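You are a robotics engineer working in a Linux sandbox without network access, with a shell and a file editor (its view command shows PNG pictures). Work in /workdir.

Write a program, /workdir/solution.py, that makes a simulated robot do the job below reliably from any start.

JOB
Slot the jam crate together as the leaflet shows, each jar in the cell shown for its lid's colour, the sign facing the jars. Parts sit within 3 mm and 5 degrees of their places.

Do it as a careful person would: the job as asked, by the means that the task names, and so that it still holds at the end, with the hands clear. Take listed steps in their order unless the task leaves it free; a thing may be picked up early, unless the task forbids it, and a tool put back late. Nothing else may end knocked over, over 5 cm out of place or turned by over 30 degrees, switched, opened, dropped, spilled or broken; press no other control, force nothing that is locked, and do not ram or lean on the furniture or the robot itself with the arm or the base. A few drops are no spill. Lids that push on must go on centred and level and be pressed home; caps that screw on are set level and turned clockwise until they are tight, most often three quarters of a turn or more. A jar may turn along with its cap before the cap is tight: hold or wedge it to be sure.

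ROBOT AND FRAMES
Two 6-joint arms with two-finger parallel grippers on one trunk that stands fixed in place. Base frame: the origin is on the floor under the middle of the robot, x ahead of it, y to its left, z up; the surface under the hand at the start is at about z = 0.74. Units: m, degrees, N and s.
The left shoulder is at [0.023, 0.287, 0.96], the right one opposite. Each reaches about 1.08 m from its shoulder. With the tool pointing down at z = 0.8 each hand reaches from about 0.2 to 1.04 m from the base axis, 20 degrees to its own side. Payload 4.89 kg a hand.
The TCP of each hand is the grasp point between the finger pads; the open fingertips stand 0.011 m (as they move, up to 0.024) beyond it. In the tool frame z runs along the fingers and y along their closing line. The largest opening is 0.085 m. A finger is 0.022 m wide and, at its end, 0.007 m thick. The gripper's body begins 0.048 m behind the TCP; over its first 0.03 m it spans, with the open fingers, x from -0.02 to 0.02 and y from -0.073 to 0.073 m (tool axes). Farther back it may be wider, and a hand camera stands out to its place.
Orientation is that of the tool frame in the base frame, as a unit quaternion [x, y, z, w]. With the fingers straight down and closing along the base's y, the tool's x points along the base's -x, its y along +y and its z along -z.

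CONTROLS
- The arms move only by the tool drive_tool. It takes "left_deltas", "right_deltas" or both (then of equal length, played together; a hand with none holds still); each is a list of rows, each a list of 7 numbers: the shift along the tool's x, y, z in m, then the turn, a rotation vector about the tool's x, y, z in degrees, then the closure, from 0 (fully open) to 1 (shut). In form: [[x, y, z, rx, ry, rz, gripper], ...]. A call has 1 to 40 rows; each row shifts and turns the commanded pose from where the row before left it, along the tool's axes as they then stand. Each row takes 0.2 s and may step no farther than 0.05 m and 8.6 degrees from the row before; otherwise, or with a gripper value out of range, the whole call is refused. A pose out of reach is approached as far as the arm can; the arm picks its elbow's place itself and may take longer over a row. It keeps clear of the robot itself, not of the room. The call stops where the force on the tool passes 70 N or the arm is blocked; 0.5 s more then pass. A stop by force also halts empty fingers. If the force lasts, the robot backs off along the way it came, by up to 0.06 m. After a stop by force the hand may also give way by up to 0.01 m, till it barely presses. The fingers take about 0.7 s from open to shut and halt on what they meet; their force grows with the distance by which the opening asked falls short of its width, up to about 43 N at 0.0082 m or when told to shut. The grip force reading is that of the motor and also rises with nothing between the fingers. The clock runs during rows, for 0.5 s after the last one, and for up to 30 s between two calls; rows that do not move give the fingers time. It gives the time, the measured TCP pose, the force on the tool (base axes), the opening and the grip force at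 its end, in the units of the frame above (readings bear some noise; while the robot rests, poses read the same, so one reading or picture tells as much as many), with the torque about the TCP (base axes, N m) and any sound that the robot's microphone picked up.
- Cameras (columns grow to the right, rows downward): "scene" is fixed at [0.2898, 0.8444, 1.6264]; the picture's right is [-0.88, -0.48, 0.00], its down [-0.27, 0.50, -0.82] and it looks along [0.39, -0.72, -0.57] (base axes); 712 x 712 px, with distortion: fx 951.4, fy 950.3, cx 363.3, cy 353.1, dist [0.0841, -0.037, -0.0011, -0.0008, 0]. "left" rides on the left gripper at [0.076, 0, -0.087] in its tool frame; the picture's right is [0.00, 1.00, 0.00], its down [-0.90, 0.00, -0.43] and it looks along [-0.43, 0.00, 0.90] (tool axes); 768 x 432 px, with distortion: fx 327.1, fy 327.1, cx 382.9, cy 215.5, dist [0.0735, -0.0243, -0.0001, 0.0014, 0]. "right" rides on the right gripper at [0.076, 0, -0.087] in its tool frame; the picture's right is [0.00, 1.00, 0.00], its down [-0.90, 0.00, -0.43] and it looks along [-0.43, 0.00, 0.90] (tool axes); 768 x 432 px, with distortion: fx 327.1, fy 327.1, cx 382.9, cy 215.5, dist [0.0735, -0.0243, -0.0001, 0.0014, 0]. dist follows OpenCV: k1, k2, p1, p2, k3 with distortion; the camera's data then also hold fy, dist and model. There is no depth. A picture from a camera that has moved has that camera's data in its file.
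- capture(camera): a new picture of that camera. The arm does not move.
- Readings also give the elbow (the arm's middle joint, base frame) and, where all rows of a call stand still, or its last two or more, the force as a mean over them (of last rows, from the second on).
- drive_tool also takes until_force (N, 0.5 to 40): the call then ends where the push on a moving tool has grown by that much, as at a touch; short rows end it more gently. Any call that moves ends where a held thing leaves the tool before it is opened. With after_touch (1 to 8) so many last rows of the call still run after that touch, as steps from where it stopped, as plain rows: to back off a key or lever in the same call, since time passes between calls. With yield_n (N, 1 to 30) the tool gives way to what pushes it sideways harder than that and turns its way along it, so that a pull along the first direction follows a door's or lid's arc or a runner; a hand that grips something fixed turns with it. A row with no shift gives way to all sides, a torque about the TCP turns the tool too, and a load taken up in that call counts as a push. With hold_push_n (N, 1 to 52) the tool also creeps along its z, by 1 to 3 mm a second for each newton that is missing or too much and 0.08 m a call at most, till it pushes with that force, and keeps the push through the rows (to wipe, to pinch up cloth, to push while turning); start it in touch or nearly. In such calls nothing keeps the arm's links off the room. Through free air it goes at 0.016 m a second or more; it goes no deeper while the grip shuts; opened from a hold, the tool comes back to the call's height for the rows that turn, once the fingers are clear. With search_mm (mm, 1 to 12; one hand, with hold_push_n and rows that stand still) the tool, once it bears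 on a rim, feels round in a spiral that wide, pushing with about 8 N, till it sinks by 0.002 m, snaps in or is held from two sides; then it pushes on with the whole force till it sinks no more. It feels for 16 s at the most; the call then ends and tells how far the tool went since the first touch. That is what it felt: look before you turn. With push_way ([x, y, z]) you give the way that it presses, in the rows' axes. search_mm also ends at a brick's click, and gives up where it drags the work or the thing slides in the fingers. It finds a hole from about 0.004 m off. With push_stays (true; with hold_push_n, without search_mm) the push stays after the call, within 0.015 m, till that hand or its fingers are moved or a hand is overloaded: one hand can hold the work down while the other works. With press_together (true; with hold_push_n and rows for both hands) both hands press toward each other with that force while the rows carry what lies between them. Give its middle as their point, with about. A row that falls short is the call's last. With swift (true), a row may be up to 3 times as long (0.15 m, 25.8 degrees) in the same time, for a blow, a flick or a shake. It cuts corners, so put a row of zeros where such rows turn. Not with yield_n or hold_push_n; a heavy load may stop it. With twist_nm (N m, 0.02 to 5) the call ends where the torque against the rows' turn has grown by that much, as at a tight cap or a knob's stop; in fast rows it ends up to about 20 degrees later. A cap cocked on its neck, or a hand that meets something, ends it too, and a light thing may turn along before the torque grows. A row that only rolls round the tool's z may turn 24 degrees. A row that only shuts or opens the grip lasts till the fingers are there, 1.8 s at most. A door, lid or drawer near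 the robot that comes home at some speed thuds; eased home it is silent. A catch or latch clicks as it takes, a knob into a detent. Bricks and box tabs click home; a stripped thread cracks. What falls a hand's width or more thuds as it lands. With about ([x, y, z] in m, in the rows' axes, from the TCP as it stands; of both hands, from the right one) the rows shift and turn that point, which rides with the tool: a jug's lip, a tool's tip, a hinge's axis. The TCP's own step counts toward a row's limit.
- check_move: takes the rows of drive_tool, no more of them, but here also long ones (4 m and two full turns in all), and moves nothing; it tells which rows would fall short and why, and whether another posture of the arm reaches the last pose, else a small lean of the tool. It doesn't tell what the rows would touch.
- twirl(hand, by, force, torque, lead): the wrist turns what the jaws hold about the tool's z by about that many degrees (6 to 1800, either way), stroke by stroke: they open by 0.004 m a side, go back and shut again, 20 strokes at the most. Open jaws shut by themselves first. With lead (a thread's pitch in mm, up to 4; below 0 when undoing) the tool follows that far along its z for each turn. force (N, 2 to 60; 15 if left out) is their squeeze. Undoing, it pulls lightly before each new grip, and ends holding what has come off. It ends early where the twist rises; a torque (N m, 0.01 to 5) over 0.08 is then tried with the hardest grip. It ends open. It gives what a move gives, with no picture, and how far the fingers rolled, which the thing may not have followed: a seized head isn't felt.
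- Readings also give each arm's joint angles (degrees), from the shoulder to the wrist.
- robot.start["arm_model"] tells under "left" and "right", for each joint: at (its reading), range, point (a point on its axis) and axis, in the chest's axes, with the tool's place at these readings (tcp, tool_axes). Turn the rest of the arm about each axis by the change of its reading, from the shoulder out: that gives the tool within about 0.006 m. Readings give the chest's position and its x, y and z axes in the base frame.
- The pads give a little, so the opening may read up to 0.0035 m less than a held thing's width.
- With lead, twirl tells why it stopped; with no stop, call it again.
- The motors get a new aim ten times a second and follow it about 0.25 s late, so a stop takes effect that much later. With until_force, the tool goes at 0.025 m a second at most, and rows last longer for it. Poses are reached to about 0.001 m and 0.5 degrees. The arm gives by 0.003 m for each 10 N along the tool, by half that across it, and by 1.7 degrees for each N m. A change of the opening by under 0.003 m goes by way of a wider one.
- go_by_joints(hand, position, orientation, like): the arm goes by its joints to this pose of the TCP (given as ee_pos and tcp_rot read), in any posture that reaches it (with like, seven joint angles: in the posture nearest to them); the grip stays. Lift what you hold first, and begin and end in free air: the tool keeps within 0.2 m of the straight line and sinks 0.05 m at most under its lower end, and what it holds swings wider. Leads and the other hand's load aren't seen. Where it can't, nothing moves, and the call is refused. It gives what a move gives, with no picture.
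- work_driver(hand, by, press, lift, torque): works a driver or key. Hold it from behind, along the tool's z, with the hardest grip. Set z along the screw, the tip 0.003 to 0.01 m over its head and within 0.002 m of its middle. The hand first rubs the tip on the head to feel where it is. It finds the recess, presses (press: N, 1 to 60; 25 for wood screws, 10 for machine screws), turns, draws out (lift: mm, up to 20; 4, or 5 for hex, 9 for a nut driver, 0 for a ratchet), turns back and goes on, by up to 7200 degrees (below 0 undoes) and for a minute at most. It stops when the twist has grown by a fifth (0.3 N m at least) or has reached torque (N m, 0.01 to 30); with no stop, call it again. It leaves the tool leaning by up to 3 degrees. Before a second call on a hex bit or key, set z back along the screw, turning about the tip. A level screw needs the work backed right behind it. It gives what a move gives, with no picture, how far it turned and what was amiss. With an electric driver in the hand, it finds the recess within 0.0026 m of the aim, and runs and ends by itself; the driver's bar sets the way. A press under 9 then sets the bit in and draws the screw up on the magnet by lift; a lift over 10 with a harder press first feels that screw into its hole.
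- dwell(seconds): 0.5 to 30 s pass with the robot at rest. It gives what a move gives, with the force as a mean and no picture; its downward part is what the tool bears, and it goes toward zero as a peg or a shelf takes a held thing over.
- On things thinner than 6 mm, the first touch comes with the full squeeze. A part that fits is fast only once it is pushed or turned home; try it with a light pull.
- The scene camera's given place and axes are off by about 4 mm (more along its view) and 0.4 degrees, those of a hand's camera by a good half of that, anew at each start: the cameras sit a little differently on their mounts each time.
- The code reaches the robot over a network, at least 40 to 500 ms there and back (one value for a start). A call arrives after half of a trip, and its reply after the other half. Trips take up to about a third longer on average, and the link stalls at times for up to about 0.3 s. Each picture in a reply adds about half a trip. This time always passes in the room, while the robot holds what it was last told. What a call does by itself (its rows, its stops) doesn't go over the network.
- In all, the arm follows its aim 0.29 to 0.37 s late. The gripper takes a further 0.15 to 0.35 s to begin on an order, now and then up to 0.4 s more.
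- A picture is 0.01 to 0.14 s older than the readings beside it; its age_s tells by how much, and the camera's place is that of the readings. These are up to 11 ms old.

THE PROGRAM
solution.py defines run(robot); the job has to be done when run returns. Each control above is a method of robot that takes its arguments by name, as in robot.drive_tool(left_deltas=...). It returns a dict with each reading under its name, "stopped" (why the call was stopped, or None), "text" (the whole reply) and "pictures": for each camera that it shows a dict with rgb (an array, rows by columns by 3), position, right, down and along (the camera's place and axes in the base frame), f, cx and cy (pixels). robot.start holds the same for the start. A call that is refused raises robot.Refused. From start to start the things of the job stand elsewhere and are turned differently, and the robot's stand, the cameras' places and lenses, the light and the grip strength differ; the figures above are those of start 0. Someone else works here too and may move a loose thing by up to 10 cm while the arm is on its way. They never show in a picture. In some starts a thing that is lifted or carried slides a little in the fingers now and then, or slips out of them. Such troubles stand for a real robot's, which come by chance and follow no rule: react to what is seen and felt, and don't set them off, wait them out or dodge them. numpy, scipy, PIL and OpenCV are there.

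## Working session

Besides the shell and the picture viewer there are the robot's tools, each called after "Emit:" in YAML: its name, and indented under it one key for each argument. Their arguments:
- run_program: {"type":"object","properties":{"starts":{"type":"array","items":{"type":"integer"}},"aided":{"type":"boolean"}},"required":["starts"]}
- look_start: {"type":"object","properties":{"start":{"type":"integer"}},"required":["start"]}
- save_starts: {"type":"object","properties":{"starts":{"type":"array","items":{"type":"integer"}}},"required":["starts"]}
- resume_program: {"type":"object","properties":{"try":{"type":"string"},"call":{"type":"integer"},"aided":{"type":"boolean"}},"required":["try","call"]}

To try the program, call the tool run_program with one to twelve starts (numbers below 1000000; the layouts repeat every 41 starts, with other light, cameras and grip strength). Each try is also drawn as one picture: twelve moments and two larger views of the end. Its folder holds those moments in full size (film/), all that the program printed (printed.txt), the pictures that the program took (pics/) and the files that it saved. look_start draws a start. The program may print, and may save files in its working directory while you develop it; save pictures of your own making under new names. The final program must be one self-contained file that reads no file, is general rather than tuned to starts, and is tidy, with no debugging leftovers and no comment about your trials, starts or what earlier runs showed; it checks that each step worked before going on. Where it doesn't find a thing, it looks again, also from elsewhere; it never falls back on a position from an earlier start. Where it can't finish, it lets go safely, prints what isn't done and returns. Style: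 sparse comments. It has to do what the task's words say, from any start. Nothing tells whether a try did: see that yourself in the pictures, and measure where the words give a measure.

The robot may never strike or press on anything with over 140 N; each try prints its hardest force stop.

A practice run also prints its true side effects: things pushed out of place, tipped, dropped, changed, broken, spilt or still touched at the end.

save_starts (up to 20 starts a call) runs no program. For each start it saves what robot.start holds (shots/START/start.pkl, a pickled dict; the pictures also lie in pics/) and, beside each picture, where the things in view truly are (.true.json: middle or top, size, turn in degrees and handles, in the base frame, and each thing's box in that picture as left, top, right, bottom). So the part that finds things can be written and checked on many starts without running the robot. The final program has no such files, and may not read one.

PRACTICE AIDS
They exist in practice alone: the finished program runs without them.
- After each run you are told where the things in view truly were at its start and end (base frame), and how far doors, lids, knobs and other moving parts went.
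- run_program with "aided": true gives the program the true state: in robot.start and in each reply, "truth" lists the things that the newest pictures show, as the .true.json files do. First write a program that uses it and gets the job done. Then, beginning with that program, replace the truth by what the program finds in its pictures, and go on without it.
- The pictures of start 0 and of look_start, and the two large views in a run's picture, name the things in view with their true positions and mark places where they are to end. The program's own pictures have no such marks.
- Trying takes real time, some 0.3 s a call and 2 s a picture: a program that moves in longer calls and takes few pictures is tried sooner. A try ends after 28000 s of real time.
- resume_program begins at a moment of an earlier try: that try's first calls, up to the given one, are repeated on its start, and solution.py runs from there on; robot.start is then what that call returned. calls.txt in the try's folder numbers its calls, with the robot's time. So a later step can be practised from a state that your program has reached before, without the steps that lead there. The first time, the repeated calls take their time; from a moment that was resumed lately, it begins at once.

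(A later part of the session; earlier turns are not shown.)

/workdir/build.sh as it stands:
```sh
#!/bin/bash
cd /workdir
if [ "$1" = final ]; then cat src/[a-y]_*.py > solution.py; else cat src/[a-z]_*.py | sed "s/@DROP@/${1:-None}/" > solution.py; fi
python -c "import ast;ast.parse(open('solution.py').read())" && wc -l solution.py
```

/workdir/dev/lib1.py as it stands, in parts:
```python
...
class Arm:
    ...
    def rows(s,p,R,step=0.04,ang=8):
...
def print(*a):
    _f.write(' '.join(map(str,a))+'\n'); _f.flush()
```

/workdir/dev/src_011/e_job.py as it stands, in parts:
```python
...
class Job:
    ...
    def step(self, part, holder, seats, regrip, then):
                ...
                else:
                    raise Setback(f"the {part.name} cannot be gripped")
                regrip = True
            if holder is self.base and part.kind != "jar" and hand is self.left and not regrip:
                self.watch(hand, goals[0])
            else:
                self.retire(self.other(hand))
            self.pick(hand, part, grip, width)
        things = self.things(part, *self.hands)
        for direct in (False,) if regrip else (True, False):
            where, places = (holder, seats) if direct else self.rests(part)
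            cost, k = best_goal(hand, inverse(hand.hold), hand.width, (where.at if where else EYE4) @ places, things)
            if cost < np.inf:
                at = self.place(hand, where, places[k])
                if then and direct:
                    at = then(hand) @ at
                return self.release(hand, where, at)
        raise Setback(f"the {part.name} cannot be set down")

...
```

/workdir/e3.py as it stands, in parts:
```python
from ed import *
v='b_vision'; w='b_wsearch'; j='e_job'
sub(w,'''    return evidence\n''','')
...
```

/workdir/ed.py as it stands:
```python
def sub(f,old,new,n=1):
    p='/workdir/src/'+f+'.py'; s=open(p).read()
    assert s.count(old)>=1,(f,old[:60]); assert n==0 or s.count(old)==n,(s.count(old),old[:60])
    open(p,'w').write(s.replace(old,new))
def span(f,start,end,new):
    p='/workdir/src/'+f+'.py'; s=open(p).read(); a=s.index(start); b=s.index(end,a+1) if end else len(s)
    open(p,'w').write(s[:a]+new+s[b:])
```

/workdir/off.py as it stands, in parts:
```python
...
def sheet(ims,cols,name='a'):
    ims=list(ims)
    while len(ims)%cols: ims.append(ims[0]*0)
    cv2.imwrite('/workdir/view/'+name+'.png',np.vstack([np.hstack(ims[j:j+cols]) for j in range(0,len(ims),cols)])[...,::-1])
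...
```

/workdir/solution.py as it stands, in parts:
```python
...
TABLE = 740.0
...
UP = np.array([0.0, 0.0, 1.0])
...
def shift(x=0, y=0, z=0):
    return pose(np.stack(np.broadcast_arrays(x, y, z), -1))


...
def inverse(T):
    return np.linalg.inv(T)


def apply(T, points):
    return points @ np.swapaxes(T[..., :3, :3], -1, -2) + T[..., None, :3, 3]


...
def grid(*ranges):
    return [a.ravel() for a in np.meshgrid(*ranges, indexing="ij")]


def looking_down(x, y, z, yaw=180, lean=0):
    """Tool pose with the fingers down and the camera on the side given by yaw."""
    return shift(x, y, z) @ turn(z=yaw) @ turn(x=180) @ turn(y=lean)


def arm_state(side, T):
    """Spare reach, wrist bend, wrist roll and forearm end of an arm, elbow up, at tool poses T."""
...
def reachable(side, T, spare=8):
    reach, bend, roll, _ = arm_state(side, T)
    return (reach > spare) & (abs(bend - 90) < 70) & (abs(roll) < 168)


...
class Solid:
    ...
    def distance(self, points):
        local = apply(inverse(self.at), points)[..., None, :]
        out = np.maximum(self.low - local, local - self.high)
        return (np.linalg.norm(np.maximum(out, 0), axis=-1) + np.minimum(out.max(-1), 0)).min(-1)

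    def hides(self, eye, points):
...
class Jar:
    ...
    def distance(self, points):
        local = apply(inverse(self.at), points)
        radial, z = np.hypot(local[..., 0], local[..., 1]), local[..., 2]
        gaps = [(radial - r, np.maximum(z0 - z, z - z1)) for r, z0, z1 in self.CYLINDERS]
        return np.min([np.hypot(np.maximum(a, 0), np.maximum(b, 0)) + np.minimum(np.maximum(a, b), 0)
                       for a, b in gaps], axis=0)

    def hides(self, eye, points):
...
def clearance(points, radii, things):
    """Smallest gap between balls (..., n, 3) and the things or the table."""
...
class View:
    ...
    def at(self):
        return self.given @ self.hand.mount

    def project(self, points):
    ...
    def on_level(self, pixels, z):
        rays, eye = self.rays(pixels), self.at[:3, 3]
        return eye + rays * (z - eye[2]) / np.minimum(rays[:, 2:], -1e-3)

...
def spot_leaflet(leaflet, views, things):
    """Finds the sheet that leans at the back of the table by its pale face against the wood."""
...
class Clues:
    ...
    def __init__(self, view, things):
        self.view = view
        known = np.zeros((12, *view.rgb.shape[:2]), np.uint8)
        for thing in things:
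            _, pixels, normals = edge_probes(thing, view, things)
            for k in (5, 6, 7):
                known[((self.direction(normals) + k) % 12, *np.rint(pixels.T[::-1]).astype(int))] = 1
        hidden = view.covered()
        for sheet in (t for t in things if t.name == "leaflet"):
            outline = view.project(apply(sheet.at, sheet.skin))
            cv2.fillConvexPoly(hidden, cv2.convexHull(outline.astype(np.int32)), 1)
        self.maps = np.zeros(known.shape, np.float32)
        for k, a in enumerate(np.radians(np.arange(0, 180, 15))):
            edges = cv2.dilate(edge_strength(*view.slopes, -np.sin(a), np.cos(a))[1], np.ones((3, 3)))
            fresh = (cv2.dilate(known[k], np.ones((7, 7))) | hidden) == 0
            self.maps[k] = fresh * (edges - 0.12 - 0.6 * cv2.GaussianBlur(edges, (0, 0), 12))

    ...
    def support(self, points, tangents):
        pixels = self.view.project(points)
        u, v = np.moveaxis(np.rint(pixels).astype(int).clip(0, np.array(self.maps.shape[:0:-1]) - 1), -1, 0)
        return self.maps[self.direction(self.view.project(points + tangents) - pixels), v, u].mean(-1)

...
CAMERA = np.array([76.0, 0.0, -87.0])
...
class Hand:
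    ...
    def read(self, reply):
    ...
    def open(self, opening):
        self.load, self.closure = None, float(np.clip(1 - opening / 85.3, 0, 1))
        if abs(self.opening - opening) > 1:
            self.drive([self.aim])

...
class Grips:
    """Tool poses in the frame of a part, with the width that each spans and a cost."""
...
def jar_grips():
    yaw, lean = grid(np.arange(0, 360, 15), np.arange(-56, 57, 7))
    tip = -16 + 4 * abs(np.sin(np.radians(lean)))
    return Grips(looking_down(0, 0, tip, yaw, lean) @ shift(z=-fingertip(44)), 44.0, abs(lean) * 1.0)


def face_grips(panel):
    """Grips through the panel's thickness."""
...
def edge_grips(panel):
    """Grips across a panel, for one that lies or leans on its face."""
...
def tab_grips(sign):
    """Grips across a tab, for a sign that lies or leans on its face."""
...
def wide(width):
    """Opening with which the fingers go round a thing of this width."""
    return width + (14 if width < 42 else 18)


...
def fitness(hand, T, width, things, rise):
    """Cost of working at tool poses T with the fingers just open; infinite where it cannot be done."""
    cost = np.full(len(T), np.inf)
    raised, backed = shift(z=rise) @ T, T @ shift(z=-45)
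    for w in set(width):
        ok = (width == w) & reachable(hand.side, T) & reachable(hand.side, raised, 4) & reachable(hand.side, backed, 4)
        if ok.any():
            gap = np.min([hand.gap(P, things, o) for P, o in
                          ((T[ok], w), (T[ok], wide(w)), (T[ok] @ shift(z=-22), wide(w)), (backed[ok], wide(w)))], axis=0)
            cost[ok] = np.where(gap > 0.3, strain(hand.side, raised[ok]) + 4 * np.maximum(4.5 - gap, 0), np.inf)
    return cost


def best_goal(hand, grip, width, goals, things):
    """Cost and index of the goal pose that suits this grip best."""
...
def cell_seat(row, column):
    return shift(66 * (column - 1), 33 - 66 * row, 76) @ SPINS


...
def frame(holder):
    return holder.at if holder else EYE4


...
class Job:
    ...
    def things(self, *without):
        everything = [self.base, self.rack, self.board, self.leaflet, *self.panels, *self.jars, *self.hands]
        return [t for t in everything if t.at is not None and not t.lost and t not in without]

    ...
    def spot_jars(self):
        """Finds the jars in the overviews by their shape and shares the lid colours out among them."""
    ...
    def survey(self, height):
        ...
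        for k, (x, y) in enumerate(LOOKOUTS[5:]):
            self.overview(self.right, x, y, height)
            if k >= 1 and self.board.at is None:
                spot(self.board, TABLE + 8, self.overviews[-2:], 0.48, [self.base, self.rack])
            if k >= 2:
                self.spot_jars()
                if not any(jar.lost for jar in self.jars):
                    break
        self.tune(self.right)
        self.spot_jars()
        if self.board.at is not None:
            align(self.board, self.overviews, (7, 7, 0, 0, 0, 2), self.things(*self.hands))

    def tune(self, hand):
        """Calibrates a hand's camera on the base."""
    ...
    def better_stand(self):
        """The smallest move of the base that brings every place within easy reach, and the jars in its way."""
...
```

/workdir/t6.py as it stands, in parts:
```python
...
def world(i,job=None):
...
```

View /workdir/runs/022_start14/film.png

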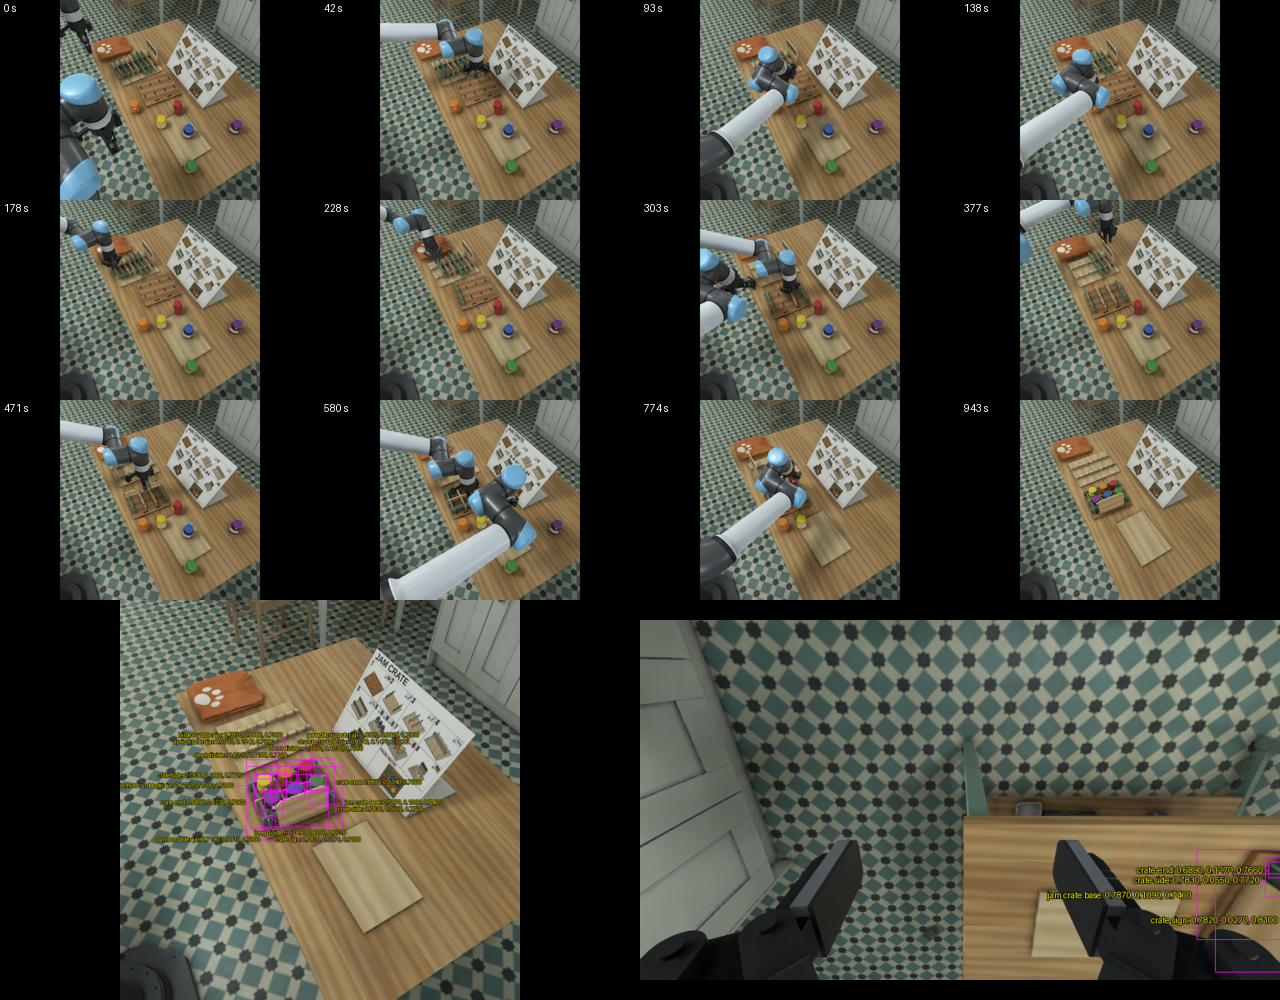

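```bash
cd /workdir && python - <<'E'
from ed import *
sub('b_wsearch','''            outline = view.project(apply(sheet.at, sheet.skin))
            cv2.fillConvexPoly(hidden, cv2.convexHull(outline.astype(np.int32)), 1)
''','''            rows, columns = np.mgrid[:hidden.shape[0]:4, :hidden.shape[1]:4]
            printed = sheet.hides(view.at[:3, 3], view.on_level(np.stack([columns, rows], -1), TABLE))
            hidden |= cv2.resize(np.uint8(printed).reshape(rows.shape), hidden.shape[::-1])
''')
sub('e_job','''        self.tune(self.right)
        self.spot_jars()
''','''        if self.leaflet.at is None:
            spot_leaflet(self.leaflet, self.overviews, self.things(*self.hands))
        self.tune(self.right)
        self.spot_jars()
''')
E
awk 'length>120 {print FILENAME":"FNR": "$0}' src/[a-y]*.py; ./build.sh final; python - <<'E'
import ast,re
s=open('/workdir/solution.py').read(); t=ast.parse(s)
names={}
for n in ast.walk(t):
    if isinstance(n,(ast.FunctionDef,ast.ClassDef)): names[n.name]=n.lineno
    if isinstance(n,ast.Attribute) and isinstance(n.ctx,ast.Store): names[n.attr]=n.lineno
for n in t.body:
    if isinstance(n,ast.Assign):
        for x in ast.walk(n.targets[0]):
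            if isinstance(x,ast.Name): names[x.id]=n.lineno
for k,l in names.items():
    if len(re.findall(r'\b'+k+r'\b',s))<2: print('unused',k,l)
for f in ast.walk(t):
    if isinstance(f,ast.FunctionDef):
        st={x.id for x in ast.walk(f) if isinstance(x,ast.Name) and isinstance(x.ctx,ast.Store)}|{a.arg for a in f.args.args}
        ld={x.id for x in ast.walk(f) if isinstance(x,ast.Name) and isinstance(x.ctx,ast.Load)}
        if st-ld-{'_','self'}: print(f.name,st-ld-{'_','self'})
E
```

```text
src/b_vision.py:61:         u, v = np.moveaxis(np.rint(self.project(points)).astype(int).clip(0, np.array(self.rgb.shape[1::-1]) - 1), -1, 0)
src/b_wsearch.py:73:     roll, along, edge = grid(np.arange(0, 360, 300 / panel.depth), np.arange(15 - panel.half, panel.half - 14, 4), (0, panel.body))
src/b_wsearch.py:81:         scores = [sum(c.support(apply(T, points), tangents @ T[:, :3, :3].swapaxes(1, 2)) for c in clues) for T in groups]
src/b_wsearch.py:125:     return -min(clearance(apply(part.at, points[points[:, 2] >= -part.body]), radius, things) for points, radius in balls)
src/d_grips.py:41:     behind = apply(T, np.array([(px, 0, pz) for px in (-20, -8, 8, 20) for pz in (-26, -40, -60)] + [CAMERA, (0, 0, -14)]))
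src/d_grips.py:60:     cost = 130 + 0.2 * abs(x) + np.maximum(abs(x) - 60, 0) + 2 * abs(slant) + 3 * abs(lean) + 12 * np.maximum(short, -0.8)
src/d_grips.py:66:     x, face, yaw, slant, beyond = grid((-40, 40), (-90, 90), (90, 270), np.arange(-45, 46, 7.5), (0, 1.2, 2.2, 5, 8, 12))
src/d_grips.py:95:                           ((T[ok], w), (T[ok], wide(w)), (T[ok] @ shift(z=-22), wide(w)), (backed[ok], wide(w)))], axis=0)
src/e_job.py:52:         self.grips = {p.kind: face_grips(p) + (tab_grips if p.kind == "sign" else edge_grips)(p) for p in self.panels[3::2]}
src/e_job.py:592:             cost, k = best_goal(hand, inverse(hand.hold), hand.width, frame(where) @ places, self.things(part, *self.hands))
src/e_job.py:640:         jar_tools = np.array([cell_seat(r, c)[0] for r in (0, 1) for c in (0, 2)])[:, None] @ looking_down(0, 0, 70, yaw, lean)
src/e_job.py:647:             if reachable("left", at @ panel_tools, 12).any(1).all() and reachable("right", at @ jar_tools, 12).any(1).all():
src/e_job.py:650:                     jars = [j for j in self.jars if (dx or dy) and not j.lost and j.distance(swept + 10 * UP).min() < 25]
1858 solution.py
unused __add__ 1013
scan {'score'}
strain {'bend'}
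```

```bash
cd /workdir && python - <<'E'
from ed import *
sub('b_vision','''        u, v = np.moveaxis(np.rint(self.project(points)).astype(int).clip(0, np.array(self.rgb.shape[1::-1]) - 1), -1, 0)
''','''        pixels = np.rint(self.project(points)).astype(int)
        u, v = np.moveaxis(pixels.clip(0, np.array(self.rgb.shape[1::-1]) - 1), -1, 0)
''')
sub('b_wsearch','''    roll, along, edge = grid(np.arange(0, 360, 300 / panel.depth), np.arange(15 - panel.half, panel.half - 14, 4), (0, panel.body))
''','''    roll, along, edge = grid(np.arange(0, 360, 300 / panel.depth), np.arange(15 - panel.half, panel.half - 14, 4),
                             (0, panel.body))
''')
sub('b_wsearch','''        scores = [sum(c.support(apply(T, points), tangents @ T[:, :3, :3].swapaxes(1, 2)) for c in clues) for T in groups]
''','''        scores = [sum(c.support(apply(T, points), tangents @ T[:, :3, :3].swapaxes(1, 2)) for c in clues)
                  for T in groups]
''')
sub('b_wsearch','''    return -min(clearance(apply(part.at, points[points[:, 2] >= -part.body]), radius, things) for points, radius in balls)
''','''    return -min(clearance(apply(part.at, p[p[:, 2] >= -part.body]), radius, things) for p, radius in balls)
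''')
sub('d_grips','''    behind = apply(T, np.array([(px, 0, pz) for px in (-20, -8, 8, 20) for pz in (-26, -40, -60)] + [CAMERA, (0, 0, -14)]))
''','''    palm = [(px, 0, pz) for px in (-20, -8, 8, 20) for pz in (-26, -40, -60)]
    behind = apply(T, np.array(palm + [CAMERA, (0, 0, -14)]))
''')
sub('d_grips','''    cost = 130 + 0.2 * abs(x) + np.maximum(abs(x) - 60, 0) + 2 * abs(slant) + 3 * abs(lean) + 12 * np.maximum(short, -0.8)
    return Grips(T, width, cost)
''','''    cost = 130 + 0.2 * abs(x) + np.maximum(abs(x) - 60, 0) + 2 * abs(slant) + 3 * abs(lean)
    return Grips(T, width, cost + 12 * np.maximum(short, -0.8))
''')
sub('d_grips','''    x, face, yaw, slant, beyond = grid((-40, 40), (-90, 90), (90, 270), np.arange(-45, 46, 7.5), (0, 1.2, 2.2, 5, 8, 12))
''','''    x, face, yaw, slant, beyond = grid((-40, 40), (-90, 90), (90, 270), np.arange(-45, 46, 7.5),
                                       (0, 1.2, 2.2, 5, 8, 12))
''')
sub('d_grips','''            gap = np.min([hand.gap(P, things, o) for P, o in
                          ((T[ok], w), (T[ok], wide(w)), (T[ok] @ shift(z=-22), wide(w)), (backed[ok], wide(w)))], axis=0)
''','''            stages = [(T[ok], w)] + [(T[ok] @ shift(z=-back), wide(w)) for back in (0, 22, 45)]
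            gap = np.min([hand.gap(P, things, opening) for P, opening in stages], axis=0)
''')
sub('d_grips','''    reach, bend, roll, _ = arm_state(side, T)
    return 0.8''','''    reach, _, roll, _ = arm_state(side, T)
    return 0.8''')
sub('e_job','''        self.grips = {p.kind: face_grips(p) + (tab_grips if p.kind == "sign" else edge_grips)(p) for p in self.panels[3::2]}
        self.grips["jar"] = jar_grips()
''','''        cross, long, sign = self.panels[3::2]
        self.grips = {"cross": face_grips(cross) + edge_grips(cross), "long": face_grips(long) + edge_grips(long),
                      "sign": face_grips(sign) + tab_grips(sign), "jar": jar_grips()}
''')
sub('e_job','''            cost, k = best_goal(hand, inverse(hand.hold), hand.width, frame(where) @ places, self.things(part, *self.hands))
''','''            things = self.things(part, *self.hands)
            cost, k = best_goal(hand, inverse(hand.hold), hand.width, frame(where) @ places, things)
''')
sub('e_job','''        jar_tools = np.array([cell_seat(r, c)[0] for r in (0, 1) for c in (0, 2)])[:, None] @ looking_down(0, 0, 70, yaw, lean)
''','''        cells = np.array([cell_seat(row, column)[0] for row in (0, 1) for column in (0, 2)])
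        tools = {"left": panel_tools, "right": cells[:, None] @ looking_down(0, 0, 70, yaw, lean)}
''')
sub('e_job','''            if reachable("left", at @ panel_tools, 12).any(1).all() and reachable("right", at @ jar_tools, 12).any(1).all():
''','''            if all(reachable(side, at @ T, 12).any(1).all() for side, T in tools.items()):
''')
sub('e_job','''                    jars = [j for j in self.jars if (dx or dy) and not j.lost and j.distance(swept + 10 * UP).min() < 25]
''','''                    jars = [jar for jar in self.jars
                            if (dx or dy) and not jar.lost and jar.distance(swept + 10 * UP).min() < 25]
''')
E
awk 'length>120 {print FILENAME":"FNR": "$0}' src/[a-y]*.py; ./build.sh final
(python t27.py 0 '01[78]_start1$' 2 > /tmp/o0 2>&1 & python t27.py 1 '01[78]_start1$' 2 > /tmp/o1 2>&1; wait; cat /tmp/o0 /tmp/o1 | sort | cut -c1-150); timeout 100 python t6.py | head -8; grep -n "#" solution.py; grep -nE "open\(['\"]|pickle|truth|_D\b|print\(" solution.py
```

```text
1867 solution.py
017_start1 long divider 49 0.79 q0.79 [876. 312. 781.] tilt 11 | old  q0.79 [876.1 312.1 780.6] tilt 10.6 p | truth 0.43 l 16s
017_start1 side 69 0.82 q0.82 [888.  79. 772.] tilt 1 | old  q0.46 [988.4 130.1 765. ] tilt 22.3 p | truth 112.81 17s
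018_start1 long divider 49 0.78 q0.78 [876. 307. 779.] tilt 10 | old  q0.78 [875.7 307.3 778.9] tilt 9.8 pi | truth 0.98 l 15s
018_start1 side 69 0.86 q0.86 [888.  79. 771.] tilt 0 | old  q0.86 [888.3 78.6 771.5] tilt 0.1 pit | truth 0.73 c 15s
28:# ---------------------------------------------------------------- poses and arms
123:# ---------------------------------------------------------------- solid models
306:# ---------------------------------------------------------------- vision
609:VIVID = dict.fromkeys(HUES, 0.25) | {"red": 0.35, "orange": 0.58, "yellow": 0.45}  # saturation that sets a lid off
634:# ---------------------------------------------------------------- finding a part in any pose
805:# ---------------------------------------------------------------- moving a hand
998:# ---------------------------------------------------------------- grips
1000:FIRM, FAIR = 55, 115  # highest cost of a grip for fitting a part, and for moving it
1141:# ---------------------------------------------------------------- the job
1216:    # ------------------------------------------------------------ finding things
1393:    # ------------------------------------------------------------ handling things
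1772:    # ------------------------------------------------------------ the order of work
1842:        self.bring(sign, self.rack, shift(0, SLOTS[0], sign.depth) @ FLIPS)  # it overhangs the long panels
1862:        print("The crate is assembled and filled, and its sign is up.")
1864:        print(f"Stopped: {trouble}.")
1865:        print("Not in place:", ", ".join(part.name for part in job.panels + job.jars if part not in job.done))Traceback (most recent call last):
  File "/workdir/t6.py", line 22, in <module>
    out=[d(best_grip(L,J.panels[0],J.grips['cross'],J.base.at@cross_seat(99*near),J.things(J.panels[0],*hs),55))]
         ~^^^^^^^^^^^^^^^^^^^^^^^^^^^^^^^^^^^^^^^^^^^^^^^^^^^^^^^^^^^^^^^^^^^^^^^^^^^^^^^^^^^^^^^^^^^^^^^^^^^^^^
  File "/workdir/t6.py", line 16, in d
    return '%.0f'%G[0]
           ~~~~~~^~~~~
TypeError: only length-1 arrays can be converted to Python scalars
```

```bash
cd /workdir && python - <<'E'
import t6, glob, numpy as np
old={}
for p in sorted(glob.glob('dev/src_022/[a-y]_*.py')): exec(open(p).read(),old)
for i in (1,8,13,14,26,39):
    J,r=t6.world(i); a=J.better_stand(); b=old['Job'].better_stand(J); print(i,a[0][:2,3],np.allclose(a[0],b[0]),a[1]==b[1])
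E
cp -r src dev/src_023; md5sum solution.py; tail -5 solution.py
```

```text
1 [-20.   0.] True True
8 [-70.   0.] True True
13 [-100.   10.] True True
14 [-100.  -40.] True True
26 [-50. -20.] True True
39 [-100.   10.] True True
7473c609192e23e3bc2e8c71ba28d33d  solution.py
    except (Failure, Setback, robot.Refused) as trouble:
        print(f"Stopped: {trouble}.")
        print("Not in place:", ", ".join(part.name for part in job.panels + job.jars if part not in job.done))
    finally:
        job.clear_hands()
```

Emit:
run_program:
  starts: [82,83,84,85]

```text
start 82: the program ran to its end; ended at 749 s after 345 calls; force stops 0; side effects: none; picture: runs/023_start82/film.png
truly, at the start (base frame, m): jam crate base middle [0.701, -0.083, 0.746], turned 111.0 degrees; crate end middle [0.674, 0.2, 0.773], turned -90.0 degrees; short divider middle [0.746, 0.2, 0.773], turned -90.0 degrees; short divider middle [0.782, 0.2, 0.773], turned -90.0 degrees; crate end middle [0.71, 0.2, 0.773], turned -90.0 degrees; crate side middle [0.818, 0.2, 0.768], turned -90.0 degrees; long divider middle [0.89, 0.2, 0.768], turned -90.0 degrees; crate side middle [0.854, 0.2, 0.768], turned -90.0 degrees; crate sign middle [0.926, 0.2, 0.817], turned -90.0 degrees; strawberry taster jar middle [0.974, -0.583, 0.778], turned 111.0 degrees; apricot taster jar middle [0.793, -0.5, 0.786], turned 54.0 degrees; lemon curd taster jar middle [0.634, -0.355, 0.778], turned -139.0 degrees; gooseberry taster jar middle [0.678, -0.497, 0.778], turned -88.0 degrees; bilberry taster jar middle [1.034, -0.366, 0.778], turned 119.0 degrees; damson taster jar middle [0.904, -0.025, 0.778], turned 74.0 degrees; crate panel stand middle [0.8, 0.2, 0.753], turned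 -90.0 degrees
truly, at the end (base frame, m): jam crate base middle [0.702, -0.083, 0.746], turned 111.0 degrees; crate end middle [0.677, 0.014, 0.766], turned -159.0 degrees; short divider middle [0.725, -0.109, 0.766], turned -158.0 degrees; short divider middle [0.701, -0.048, 0.766], turned -159.0 degrees; crate end middle [0.749, -0.171, 0.766], turned 22.0 degrees; crate side middle [0.775, -0.055, 0.772], turned -69.0 degrees; long divider middle [0.713, -0.079, 0.772], turned -69.0 degrees; crate side middle [0.652, -0.102, 0.772], turned -69.0 degrees; crate sign middle [0.625, -0.113, 0.81], turned 111.0 degrees; strawberry taster jar middle [0.769, -0.129, 0.79], turned 148.0 degrees; apricot taster jar middle [0.744, -0.065, 0.79], turned 91.0 degrees; lemon curd taster jar middle [0.72, -0.005, 0.79], turned -117.0 degrees; gooseberry taster jar middle [0.708, -0.152, 0.79], turned -52.0 degrees; bilberry taster jar middle [0.683, -0.091, 0.79], turned 141.0 degrees; damson taster jar middle [0.659, -0.029, 0.79], turned 80.0 degrees; orange t-shirt middle [0.72, 0.461, 0.751], its own corners (two of the hem, then the upper outer ends) [[0.84, 0.485, 0.753], [0.838, 0.42, 0.749], [0.752, 0.391, 0.749], [0.753, 0.534, 0.751]], the middle of its top edge [0.845, 0.464, 0.748], 27% lying open
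The crate is assembled and filled, and its sign is up.

start 83: the program ran to its end; ended at 988 s after 388 calls; force stops 0; side effects: none; picture: runs/023_start83/film.png
truly, at the start (base frame, m): jam crate base middle [0.849, 0.079, 0.746], turned -91.0 degrees; crate end middle [0.675, 0.385, 0.773], turned -87.0 degrees; short divider middle [0.747, 0.389, 0.773], turned -87.0 degrees; short divider middle [0.783, 0.391, 0.773], turned -87.0 degrees; crate end middle [0.711, 0.387, 0.773], turned -87.0 degrees; crate side middle [0.819, 0.393, 0.768], turned -87.0 degrees; long divider middle [0.891, 0.397, 0.768], turned -87.0 degrees; crate side middle [0.855, 0.395, 0.768], turned -87.0 degrees; crate sign middle [0.927, 0.399, 0.817], turned -87.0 degrees; strawberry taster jar middle [1.076, -0.301, 0.778], turned -147.0 degrees; apricot taster jar middle [0.726, -0.126, 0.786], turned 131.0 degrees; lemon curd taster jar middle [0.984, -0.391, 0.778], turned 16.0 degrees; gooseberry taster jar middle [0.868, -0.182, 0.786], turned 64.0 degrees; bilberry taster jar middle [0.654, 0.016, 0.778], turned -129.0 degrees; damson taster jar middle [0.866, -0.393, 0.778], turned 19.0 degrees; taster jar board middle [0.805, -0.19, 0.744], turned -90.0 degrees
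truly, at the end (base frame, m): jam crate base middle [0.832, 0.08, 0.746], turned -90.0 degrees; crate end middle [0.821, 0.179, 0.766], turned 180.0 degrees; short divider middle [0.821, 0.047, 0.766], turned -180.0 degrees; short divider middle [0.821, 0.113, 0.766], turned 180.0 degrees; crate end middle [0.821, -0.019, 0.766], turned -180.0 degrees; crate side middle [0.755, 0.08, 0.772], turned -90.0 degrees; long divider middle [0.821, 0.08, 0.772], turned -90.0 degrees; crate side middle [0.887, 0.08, 0.772], turned -90.0 degrees; crate sign middle [0.914, 0.08, 0.81], turned -90.0 degrees; strawberry taster jar middle [0.787, 0.146, 0.79], turned -130.0 degrees; apricot taster jar middle [0.789, 0.08, 0.79], turned 146.0 degrees; lemon curd taster jar middle [0.788, 0.014, 0.79], turned 47.0 degrees; gooseberry taster jar middle [0.855, 0.146, 0.79], turned 95.0 degrees; bilberry taster jar middle [0.854, 0.08, 0.79], turned 156.0 degrees; damson taster jar middle [0.854, 0.014, 0.79], turned 49.0 degrees
The crate is assembled and filled, and its sign is up.

start 84: the program ran to its end; ended at 909 s after 359 calls; force stops 0; side effects: none; picture: runs/023_start84/film.png
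truly, at the start (base frame, m): jam crate base middle [0.823, 0.126, 0.746], turned -92.0 degrees; crate end middle [0.674, 0.4, 0.773], turned -90.0 degrees; short divider middle [0.746, 0.4, 0.773], turned -90.0 degrees; short divider middle [0.782, 0.4, 0.773], turned -90.0 degrees; crate end middle [0.71, 0.4, 0.773], turned -90.0 degrees; crate side middle [0.818, 0.4, 0.768], turned -90.0 degrees; long divider middle [0.89, 0.4, 0.768], turned -90.0 degrees; crate side middle [0.854, 0.4, 0.768], turned -90.0 degrees; crate sign middle [0.926, 0.4, 0.817], turned -90.0 degrees; strawberry taster jar middle [0.889, -0.122, 0.786], turned 92.0 degrees; apricot taster jar middle [0.664, -0.336, 0.778], turned 4.0 degrees; lemon curd taster jar middle [0.889, -0.306, 0.786], turned -140.0 degrees; gooseberry taster jar middle [0.84, -0.412, 0.778], turned 85.0 degrees; bilberry taster jar middle [0.777, -0.105, 0.786], turned -173.0 degrees; damson taster jar middle [0.652, -0.033, 0.778], turned 28.0 degrees; crate panel stand middle [0.8, 0.4, 0.753], turned -90.0 degrees
truly, at the end (base frame, m): jam crate base middle [0.816, 0.115, 0.746], turned -91.0 degrees; crate end middle [0.806, 0.214, 0.766], turned 179.0 degrees; short divider middle [0.803, 0.082, 0.766], turned 179.0 degrees; short divider middle [0.805, 0.148, 0.766], turned 179.0 degrees; crate end middle [0.802, 0.016, 0.766], turned 179.0 degrees; crate side middle [0.738, 0.116, 0.772], turned -91.0 degrees; long divider middle [0.804, 0.115, 0.772], turned -91.0 degrees; crate side middle [0.87, 0.114, 0.772], turned -91.0 degrees; crate sign middle [0.898, 0.113, 0.81], turned -91.0 degrees; strawberry taster jar middle [0.774, 0.182, 0.79], turned 106.0 degrees; apricot taster jar middle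 [0.771, 0.117, 0.79], turned 33.0 degrees; lemon curd taster jar middle [0.77, 0.05, 0.79], turned -112.0 degrees; gooseberry taster jar middle [0.839, 0.18, 0.79], turned 129.0 degrees; bilberry taster jar middle [0.837, 0.114, 0.79], turned -160.0 degrees; damson taster jar middle [0.836, 0.049, 0.79], turned 27.0 degrees
The crate is assembled and filled, and its sign is up.

start 85: the program ran to its end; ended at 819 s after 351 calls; force stops 0; side effects: none; picture: runs/023_start85/film.png
truly, at the start (base frame, m): jam crate base middle [0.747, 0.018, 0.746], turned -4.0 degrees; crate end middle [0.724, 0.35, 0.773], turned -90.0 degrees; short divider middle [0.796, 0.35, 0.773], turned -90.0 degrees; short divider middle [0.832, 0.35, 0.773], turned -90.0 degrees; crate end middle [0.76, 0.35, 0.773], turned -90.0 degrees; crate side middle [0.868, 0.35, 0.768], turned -90.0 degrees; long divider middle [0.94, 0.35, 0.768], turned -90.0 degrees; crate side middle [0.904, 0.35, 0.768], turned -90.0 degrees; crate sign middle [0.976, 0.35, 0.817], turned -90.0 degrees; strawberry taster jar middle [0.917, -0.393, 0.782], turned -71.0 degrees; apricot taster jar middle [0.974, 0.074, 0.778], turned -150.0 degrees; lemon curd taster jar middle [0.721, -0.331, 0.778], turned -98.0 degrees; gooseberry taster jar middle [0.864, -0.214, 0.786], turned -108.0 degrees; bilberry taster jar middle [0.81, -0.454, 0.778], turned 118.0 degrees; damson taster jar middle [1.091, -0.294, 0.778], turned 54.0 degrees; crate panel stand middle [0.85, 0.35, 0.753], turned -90.0 degrees
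truly, at the end (base frame, m): jam crate base middle [0.75, 0.018, 0.746], turned -4.0 degrees; crate end middle [0.651, 0.014, 0.766], turned -94.0 degrees; short divider middle [0.782, 0.004, 0.766], turned -94.0 degrees; short divider middle [0.717, 0.009, 0.766], turned -94.0 degrees; crate end middle [0.848, -0.001, 0.766], turned 86.0 degrees; crate side middle [0.745, -0.06, 0.772], turned 176.0 degrees; long divider middle [0.75, 0.006, 0.772], turned 176.0 degrees; crate side middle [0.754, 0.072, 0.772], turned 176.0 degrees; crate sign middle [0.756, 0.1, 0.81], turned -4.0 degrees; strawberry taster jar middle [0.68, -0.021, 0.79], turned -29.0 degrees; apricot taster jar middle [0.749, -0.026, 0.79], turned -155.0 degrees; lemon curd taster jar middle [0.812, -0.03, 0.79], turned -72.0 degrees; gooseberry taster jar middle [0.687, 0.044, 0.79], turned -82.0 degrees; bilberry taster jar middle [0.752, 0.039, 0.79], turned 159.0 degrees; damson taster jar middle [0.817, 0.034, 0.79], turned 65.0 degrees
The crate is assembled and filled, and its sign is up.
```

```bash
cd /workdir; md5sum solution.py; ls runs/023_start83 | head -20; cat runs/023_start83/printed.txt; cat > chk2.py <<'E'
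import numpy as np,sys
# base (x,y,yaw); ends/dividers x4; side, long divider, side; sign; jars red orange yellow green blue purple
def check(k,base,cross,longs,sign,jars):
    x,y,a=base; C=np.array(cross,float)[:,:2]; u=np.array([np.cos(np.radians(a)),np.sin(np.radians(a))]); v=np.array([-u[1],u[0]])
    c=np.array([x,y])-11.5*v
    loc=lambda p:np.array([(p[:2]-c)@u,(p[:2]-c)@v])
    near=lambda p,S:min(np.linalg.norm(loc(np.array(p,float))-s) for s in S)
    ang=lambda b,m:abs((b-a+m/2)%m-m/2)
    ec=[near(p,[(s,0) for s in ((-99,99) if i in (0,3) else (-33,33))]) for i,p in enumerate(cross)]
    el=[near(p,[(0,s) for s in ((0,) if i==1 else (-66,66))]) for i,p in enumerate(longs)]
    ej=[near(p,[(66*(i%3-1),66*(i//3)-33)]) for i,p in enumerate(jars)]
    da=max([ang(p[2]-90,180) for p in cross]+[ang(p[2],180) for p in longs]+[ang(sign[2],360)])
    print(k,'panels %.1f sign %.1f angle %.0f jars'%(max(ec+el),near(sign,[(0,94)]),da),np.round(ej,1))
E
python - <<'E'
from chk2 import *
check(82,(702,-83,111),[(677,14,-159),(725,-109,-158),(701,-48,-159),(749,-171,22)],[(775,-55,-69),(713,-79,-69),(652,-102,-69)],(625,-113,111),[(769,-129),(744,-65),(720,-5),(708,-152),(683,-91),(659,-29)])
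check(83,(832,80,-90),[(821,179,180),(821,47,180),(821,113,180),(821,-19,180)],[(755,80,-90),(821,80,-90),(887,80,-90)],(914,80,-90),[(787,146),(789,80),(788,14),(855,146),(854,80),(854,14)])
check(84,(816,115,-91),[(806,214,179),(803,82,179),(805,148,179),(802,16,179)],[(738,116,-91),(804,115,-91),(870,114,-91)],(898,113,-91),[(774,182),(771,117),(770,50),(839,180),(837,114),(836,49)])
check(85,(750,18,-4),[(651,14,-94),(782,4,-94),(717,9,-94),(848,-1,86)],[(745,-60,176),(750,6,176),(754,72,176)],(756,100,-4),[(680,-21),(749,-26),(812,-30),(687,44),(752,39),(817,34)])
E
for s in 82 83 84 85; do echo $s $(grep -c capture runs/023_start$s/calls.txt) $(wc -l < runs/023_start$s/calls.txt); done; head -3 runs/023_start83/calls.txt
```

```text
7473c609192e23e3bc2e8c71ba28d33d  solution.py
calls.txt
film
film.png
pics
printed.txt
solution.py
The crate is assembled and filled, and its sign is up.
82 panels 1.0 sign 0.4 angle 1 jars [1.8 2.1 0.4 2.4 1.1 0.7]
83 panels 0.5 sign 0.5 angle 0 jars [0.5 1.5 0.5 1.5 0.5 0.5]
84 panels 0.9 sign 0.7 angle 0 jars [1.4 1.3 0.4 0.7 0.8 0.5]
85 panels 1.0 sign 0.4 angle 0 jars [1.3 2.1 1.2 1.3 0.7 0.9]
82 110 345
83 123 388
84 114 359
85 112 351
1 4.5 s drive_tool
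2 7.4 s drive_tool
3 7.8 s capture
```

Emit:
run_program:
  starts: [86,87,88,89]

```text
start 86: the program ran to its end; ended at 778 s after 345 calls; force stops 0; side effects: none; picture: runs/024_start86/film.png
truly, at the start (base frame, m): jam crate base middle [0.846, -0.02, 0.746], turned -101.0 degrees; crate end middle [0.674, 0.25, 0.773], turned -90.0 degrees; short divider middle [0.746, 0.25, 0.773], turned -90.0 degrees; short divider middle [0.782, 0.25, 0.773], turned -90.0 degrees; crate end middle [0.71, 0.25, 0.773], turned -90.0 degrees; crate side middle [0.818, 0.25, 0.768], turned -90.0 degrees; long divider middle [0.89, 0.25, 0.768], turned -90.0 degrees; crate side middle [0.854, 0.25, 0.768], turned -90.0 degrees; crate sign middle [0.926, 0.25, 0.817], turned -90.0 degrees; strawberry taster jar middle [0.775, -0.279, 0.786], turned -86.0 degrees; apricot taster jar middle [0.805, -0.437, 0.786], turned -116.0 degrees; lemon curd taster jar middle [0.916, -0.547, 0.778], turned -25.0 degrees; gooseberry taster jar middle [0.664, -0.303, 0.778], turned 19.0 degrees; bilberry taster jar middle [0.69, -0.439, 0.782], turned 109.0 degrees; damson taster jar middle [0.682, -0.213, 0.778], turned 38.0 degrees; crate panel stand middle [0.8, 0.25, 0.753], turned -90.0 degrees
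truly, at the end (base frame, m): jam crate base middle [0.769, -0.019, 0.746], turned -100.0 degrees; crate end middle [0.776, 0.081, 0.766], turned -11.0 degrees; short divider middle [0.752, -0.049, 0.766], turned -11.0 degrees; short divider middle [0.764, 0.016, 0.766], turned -11.0 degrees; crate end middle [0.74, -0.114, 0.766], turned -11.0 degrees; crate side middle [0.693, -0.005, 0.772], turned -100.0 degrees; long divider middle [0.757, -0.017, 0.772], turned -100.0 degrees; crate side middle [0.823, -0.029, 0.772], turned -100.0 degrees; crate sign middle [0.851, -0.034, 0.81], turned -100.0 degrees; strawberry taster jar middle [0.738, 0.055, 0.79], turned -66.0 degrees; apricot taster jar middle [0.726, -0.01, 0.79], turned -82.0 degrees; lemon curd taster jar middle [0.714, -0.075, 0.79], turned 9.0 degrees; gooseberry taster jar middle [0.802, 0.042, 0.79], turned 39.0 degrees; bilberry taster jar middle [0.79, -0.022, 0.79], turned 143.0 degrees; damson taster jar middle [0.779, -0.088, 0.79], turned 42.0 degrees; orange t-shirt middle [0.72, 0.511, 0.751], its own corners (two of the hem, then the upper outer ends) [[0.84, 0.535, 0.753], [0.838, 0.47, 0.749], [0.752, 0.441, 0.749], [0.753, 0.584, 0.751]], the middle of its top edge [0.845, 0.514, 0.748], 27% lying open
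The crate is assembled and filled, and its sign is up.

start 87: the program ran to its end; ended at 738 s after 350 calls; force stops 0; side effects: none; picture: runs/024_start87/film.png
truly, at the start (base frame, m): jam crate base middle [0.825, 0.013, 0.746], turned 74.0 degrees; crate end middle [0.674, 0.3, 0.773], turned -90.0 degrees; short divider middle [0.746, 0.3, 0.773], turned -90.0 degrees; short divider middle [0.782, 0.3, 0.773], turned -90.0 degrees; crate end middle [0.71, 0.3, 0.773], turned -90.0 degrees; crate side middle [0.818, 0.3, 0.768], turned -90.0 degrees; long divider middle [0.89, 0.3, 0.768], turned -90.0 degrees; crate side middle [0.854, 0.3, 0.768], turned -90.0 degrees; crate sign middle [0.926, 0.3, 0.817], turned -90.0 degrees; strawberry taster jar middle [0.797, -0.294, 0.786], turned 121.0 degrees; apricot taster jar middle [0.633, -0.148, 0.778], turned -21.0 degrees; lemon curd taster jar middle [0.788, -0.421, 0.786], turned -120.0 degrees; gooseberry taster jar middle [0.654, -0.277, 0.778], turned 133.0 degrees; bilberry taster jar middle [0.695, -0.493, 0.778], turned 34.0 degrees; damson taster jar middle [0.902, -0.358, 0.786], turned -5.0 degrees; taster jar board middle [0.822, -0.295, 0.744], turned -93.0 degrees
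truly, at the end (base frame, m): jam crate base middle [0.796, 0.015, 0.746], turned 75.0 degrees; crate end middle [0.834, 0.107, 0.766], turned 165.0 degrees; short divider middle [0.799, -0.021, 0.766], turned 165.0 degrees; short divider middle [0.816, 0.043, 0.766], turned 165.0 degrees; crate end middle [0.781, -0.084, 0.766], turned 165.0 degrees; crate side middle [0.871, -0.007, 0.772], turned -105.0 degrees; long divider middle [0.807, 0.011, 0.772], turned -105.0 degrees; crate side middle [0.744, 0.029, 0.772], turned -106.0 degrees; crate sign middle [0.716, 0.036, 0.81], turned 75.0 degrees; strawberry taster jar middle [0.822, -0.061, 0.79], turned 135.0 degrees; apricot taster jar middle [0.84, 0.003, 0.79], turned -22.0 degrees; lemon curd taster jar middle [0.856, 0.066, 0.79], turned 180.0 degrees; gooseberry taster jar middle [0.759, -0.043, 0.79], turned 148.0 degrees; bilberry taster jar middle [0.776, 0.021, 0.79], turned 78.0 degrees; damson taster jar middle [0.794, 0.084, 0.79], turned 24.0 degrees; orange t-shirt middle [0.721, 0.561, 0.751], its own corners (two of the hem, then the upper outer ends) [[0.84, 0.585, 0.753], [0.838, 0.519, 0.749], [0.752, 0.491, 0.749], [0.753, 0.634, 0.751]], the middle of its top edge [0.846, 0.564, 0.748], 27% lying open
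The crate is assembled and filled, and its sign is up.

start 88: the program ran to its end; ended at 707 s after 352 calls; force stops 0; side effects: none; picture: runs/024_start88/film.png
truly, at the start (base frame, m): jam crate base middle [0.785, -0.045, 0.746], turned -108.0 degrees; crate end middle [0.674, 0.25, 0.773], turned -90.0 degrees; short divider middle [0.746, 0.25, 0.773], turned -90.0 degrees; short divider middle [0.782, 0.25, 0.773], turned -90.0 degrees; crate end middle [0.71, 0.25, 0.773], turned -90.0 degrees; crate side middle [0.818, 0.25, 0.768], turned -90.0 degrees; long divider middle [0.89, 0.25, 0.768], turned -90.0 degrees; crate side middle [0.854, 0.25, 0.768], turned -90.0 degrees; crate sign middle [0.926, 0.25, 0.817], turned -90.0 degrees; strawberry taster jar middle [0.814, -0.273, 0.786], turned -40.0 degrees; apricot taster jar middle [0.644, -0.25, 0.778], turned 146.0 degrees; lemon curd taster jar middle [0.666, -0.358, 0.778], turned 118.0 degrees; gooseberry taster jar middle [0.858, -0.49, 0.783], turned 44.0 degrees; bilberry taster jar middle [0.773, -0.39, 0.786], turned -166.0 degrees; damson taster jar middle [1.039, -0.387, 0.778], turned 12.0 degrees; taster jar board middle [0.805, -0.34, 0.744], turned -90.0 degrees
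truly, at the end (base frame, m): jam crate base middle [0.758, -0.037, 0.746], turned -106.0 degrees; crate end middle [0.774, 0.061, 0.766], turned -16.0 degrees; short divider middle [0.737, -0.066, 0.766], turned -16.0 degrees; short divider middle [0.756, -0.002, 0.766], turned -16.0 degrees; crate end middle [0.719, -0.129, 0.766], turned -16.0 degrees; crate side middle [0.683, -0.015, 0.772], turned -106.0 degrees; long divider middle [0.747, -0.034, 0.772], turned -106.0 degrees; crate side middle [0.81, -0.052, 0.772], turned -106.0 degrees; crate sign middle [0.837, -0.061, 0.81], turned -106.0 degrees; strawberry taster jar middle [0.734, 0.038, 0.79], turned -12.0 degrees; apricot taster jar middle [0.716, -0.023, 0.79], turned 161.0 degrees; lemon curd taster jar middle [0.697, -0.088, 0.79], turned 131.0 degrees; gooseberry taster jar middle [0.797, 0.021, 0.79], turned 91.0 degrees; bilberry taster jar middle [0.779, -0.042, 0.79], turned -137.0 degrees; damson taster jar middle [0.759, -0.106, 0.79], turned 24.0 degrees; orange t-shirt middle [0.721, 0.511, 0.751], its own corners (two of the hem, then the upper outer ends) [[0.84, 0.535, 0.753], [0.838, 0.469, 0.749], [0.752, 0.441, 0.749], [0.753, 0.584, 0.751]], the middle of its top edge [0.846, 0.514, 0.748], 27% lying open
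The crate is assembled and filled, and its sign is up.

start 89: the program ran to its end; ended at 905 s after 382 calls; force stops 0; side effects: none; picture: runs/024_start89/film.png
truly, at the start (base frame, m): jam crate base middle [0.815, 0.052, 0.746], turned -93.0 degrees; crate end middle [0.674, 0.35, 0.773], turned -90.0 degrees; short divider middle [0.746, 0.35, 0.773], turned -90.0 degrees; short divider middle [0.782, 0.35, 0.773], turned -90.0 degrees; crate end middle [0.71, 0.35, 0.773], turned -90.0 degrees; crate side middle [0.818, 0.35, 0.768], turned -90.0 degrees; long divider middle [0.89, 0.35, 0.768], turned -90.0 degrees; crate side middle [0.854, 0.35, 0.768], turned -90.0 degrees; crate sign middle [0.926, 0.35, 0.817], turned -90.0 degrees; strawberry taster jar middle [0.876, -0.338, 0.786], turned -61.0 degrees; apricot taster jar middle [0.718, -0.126, 0.786], turned 166.0 degrees; lemon curd taster jar middle [0.733, -0.244, 0.786], turned 70.0 degrees; gooseberry taster jar middle [0.795, -0.44, 0.778], turned 61.0 degrees; bilberry taster jar middle [0.835, -0.149, 0.786], turned -82.0 degrees; damson taster jar middle [0.627, -0.192, 0.778], turned -154.0 degrees; taster jar board middle [0.805, -0.24, 0.744], turned -90.0 degrees
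truly, at the end (base frame, m): jam crate base middle [0.817, 0.049, 0.746], turned -93.0 degrees; crate end middle [0.81, 0.148, 0.766], turned 177.0 degrees; short divider middle [0.803, 0.017, 0.766], turned 177.0 degrees; short divider middle [0.807, 0.083, 0.766], turned 177.0 degrees; crate end middle [0.799, -0.049, 0.766], turned 177.0 degrees; crate side middle [0.739, 0.054, 0.772], turned -93.0 degrees; long divider middle [0.805, 0.05, 0.772], turned -93.0 degrees; crate side middle [0.871, 0.046, 0.772], turned -93.0 degrees; crate sign middle [0.899, 0.045, 0.81], turned -93.0 degrees; strawberry taster jar middle [0.777, 0.118, 0.79], turned -35.0 degrees; apricot taster jar middle [0.773, 0.052, 0.79], turned 178.0 degrees; lemon curd taster jar middle [0.769, -0.013, 0.79], turned 82.0 degrees; gooseberry taster jar middle [0.842, 0.113, 0.79], turned 104.0 degrees; bilberry taster jar middle [0.838, 0.048, 0.79], turned -71.0 degrees; damson taster jar middle [0.836, -0.018, 0.79], turned -144.0 degrees; orange t-shirt middle [0.721, 0.611, 0.751], its own corners (two of the hem, then the upper outer ends) [[0.84, 0.635, 0.753], [0.838, 0.569, 0.749], [0.752, 0.541, 0.749], [0.753, 0.684, 0.751]], the middle of its top edge [0.846, 0.614, 0.748], 27% lying open
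The crate is assembled and filled, and its sign is up.
```

```bash
cd /workdir; python - <<'E'
from chk2 import *
check(86,(769,-19,-100),[(776,81,-11),(752,-49,-11),(764,16,-11),(740,-114,-11)],[(693,-5,-100),(757,-17,-100),(823,-29,-100)],(851,-34,-100),[(738,55),(726,-10),(714,-75),(802,42),(790,-22),(779,-88)])
check(87,(796,15,75),[(834,107,165),(799,-21,165),(816,43,165),(781,-84,165)],[(871,-7,-105),(807,11,-105),(744,29,-106)],(716,36,75),[(822,-61),(840,3),(856,66),(759,-43),(776,21),(794,84)])
check(88,(758,-37,-106),[(774,61,-16),(737,-66,-16),(756,-2,-16),(719,-129,-16)],[(683,-15,-106),(747,-34,-106),(810,-52,-106)],(837,-61,-106),[(734,38),(716,-23),(697,-88),(797,21),(779,-42),(759,-106)])
check(89,(817,49,-93),[(810,148,177),(803,17,177),(807,83,177),(799,-49,177)],[(739,54,-93),(805,50,-93),(871,46,-93)],(899,45,-93),[(777,118),(773,52),(769,-13),(842,113),(838,48),(836,-18)])
E
```

```text
86 panels 1.2 sign 1.0 angle 1 jars [1.9 1.5 1.3 0.5 0.8 0.4]
87 panels 1.9 sign 0.5 angle 1 jars [0.7 1.1 1.2 0.9 0.9 1.7]
88 panels 1.0 sign 1.3 angle 0 jars [0.9 1.9 0.2 0.5 1.  1.5]
89 panels 1.4 sign 0.5 angle 0 jars [1.2 0.8 1.6 0.8 0.5 1. ]
```

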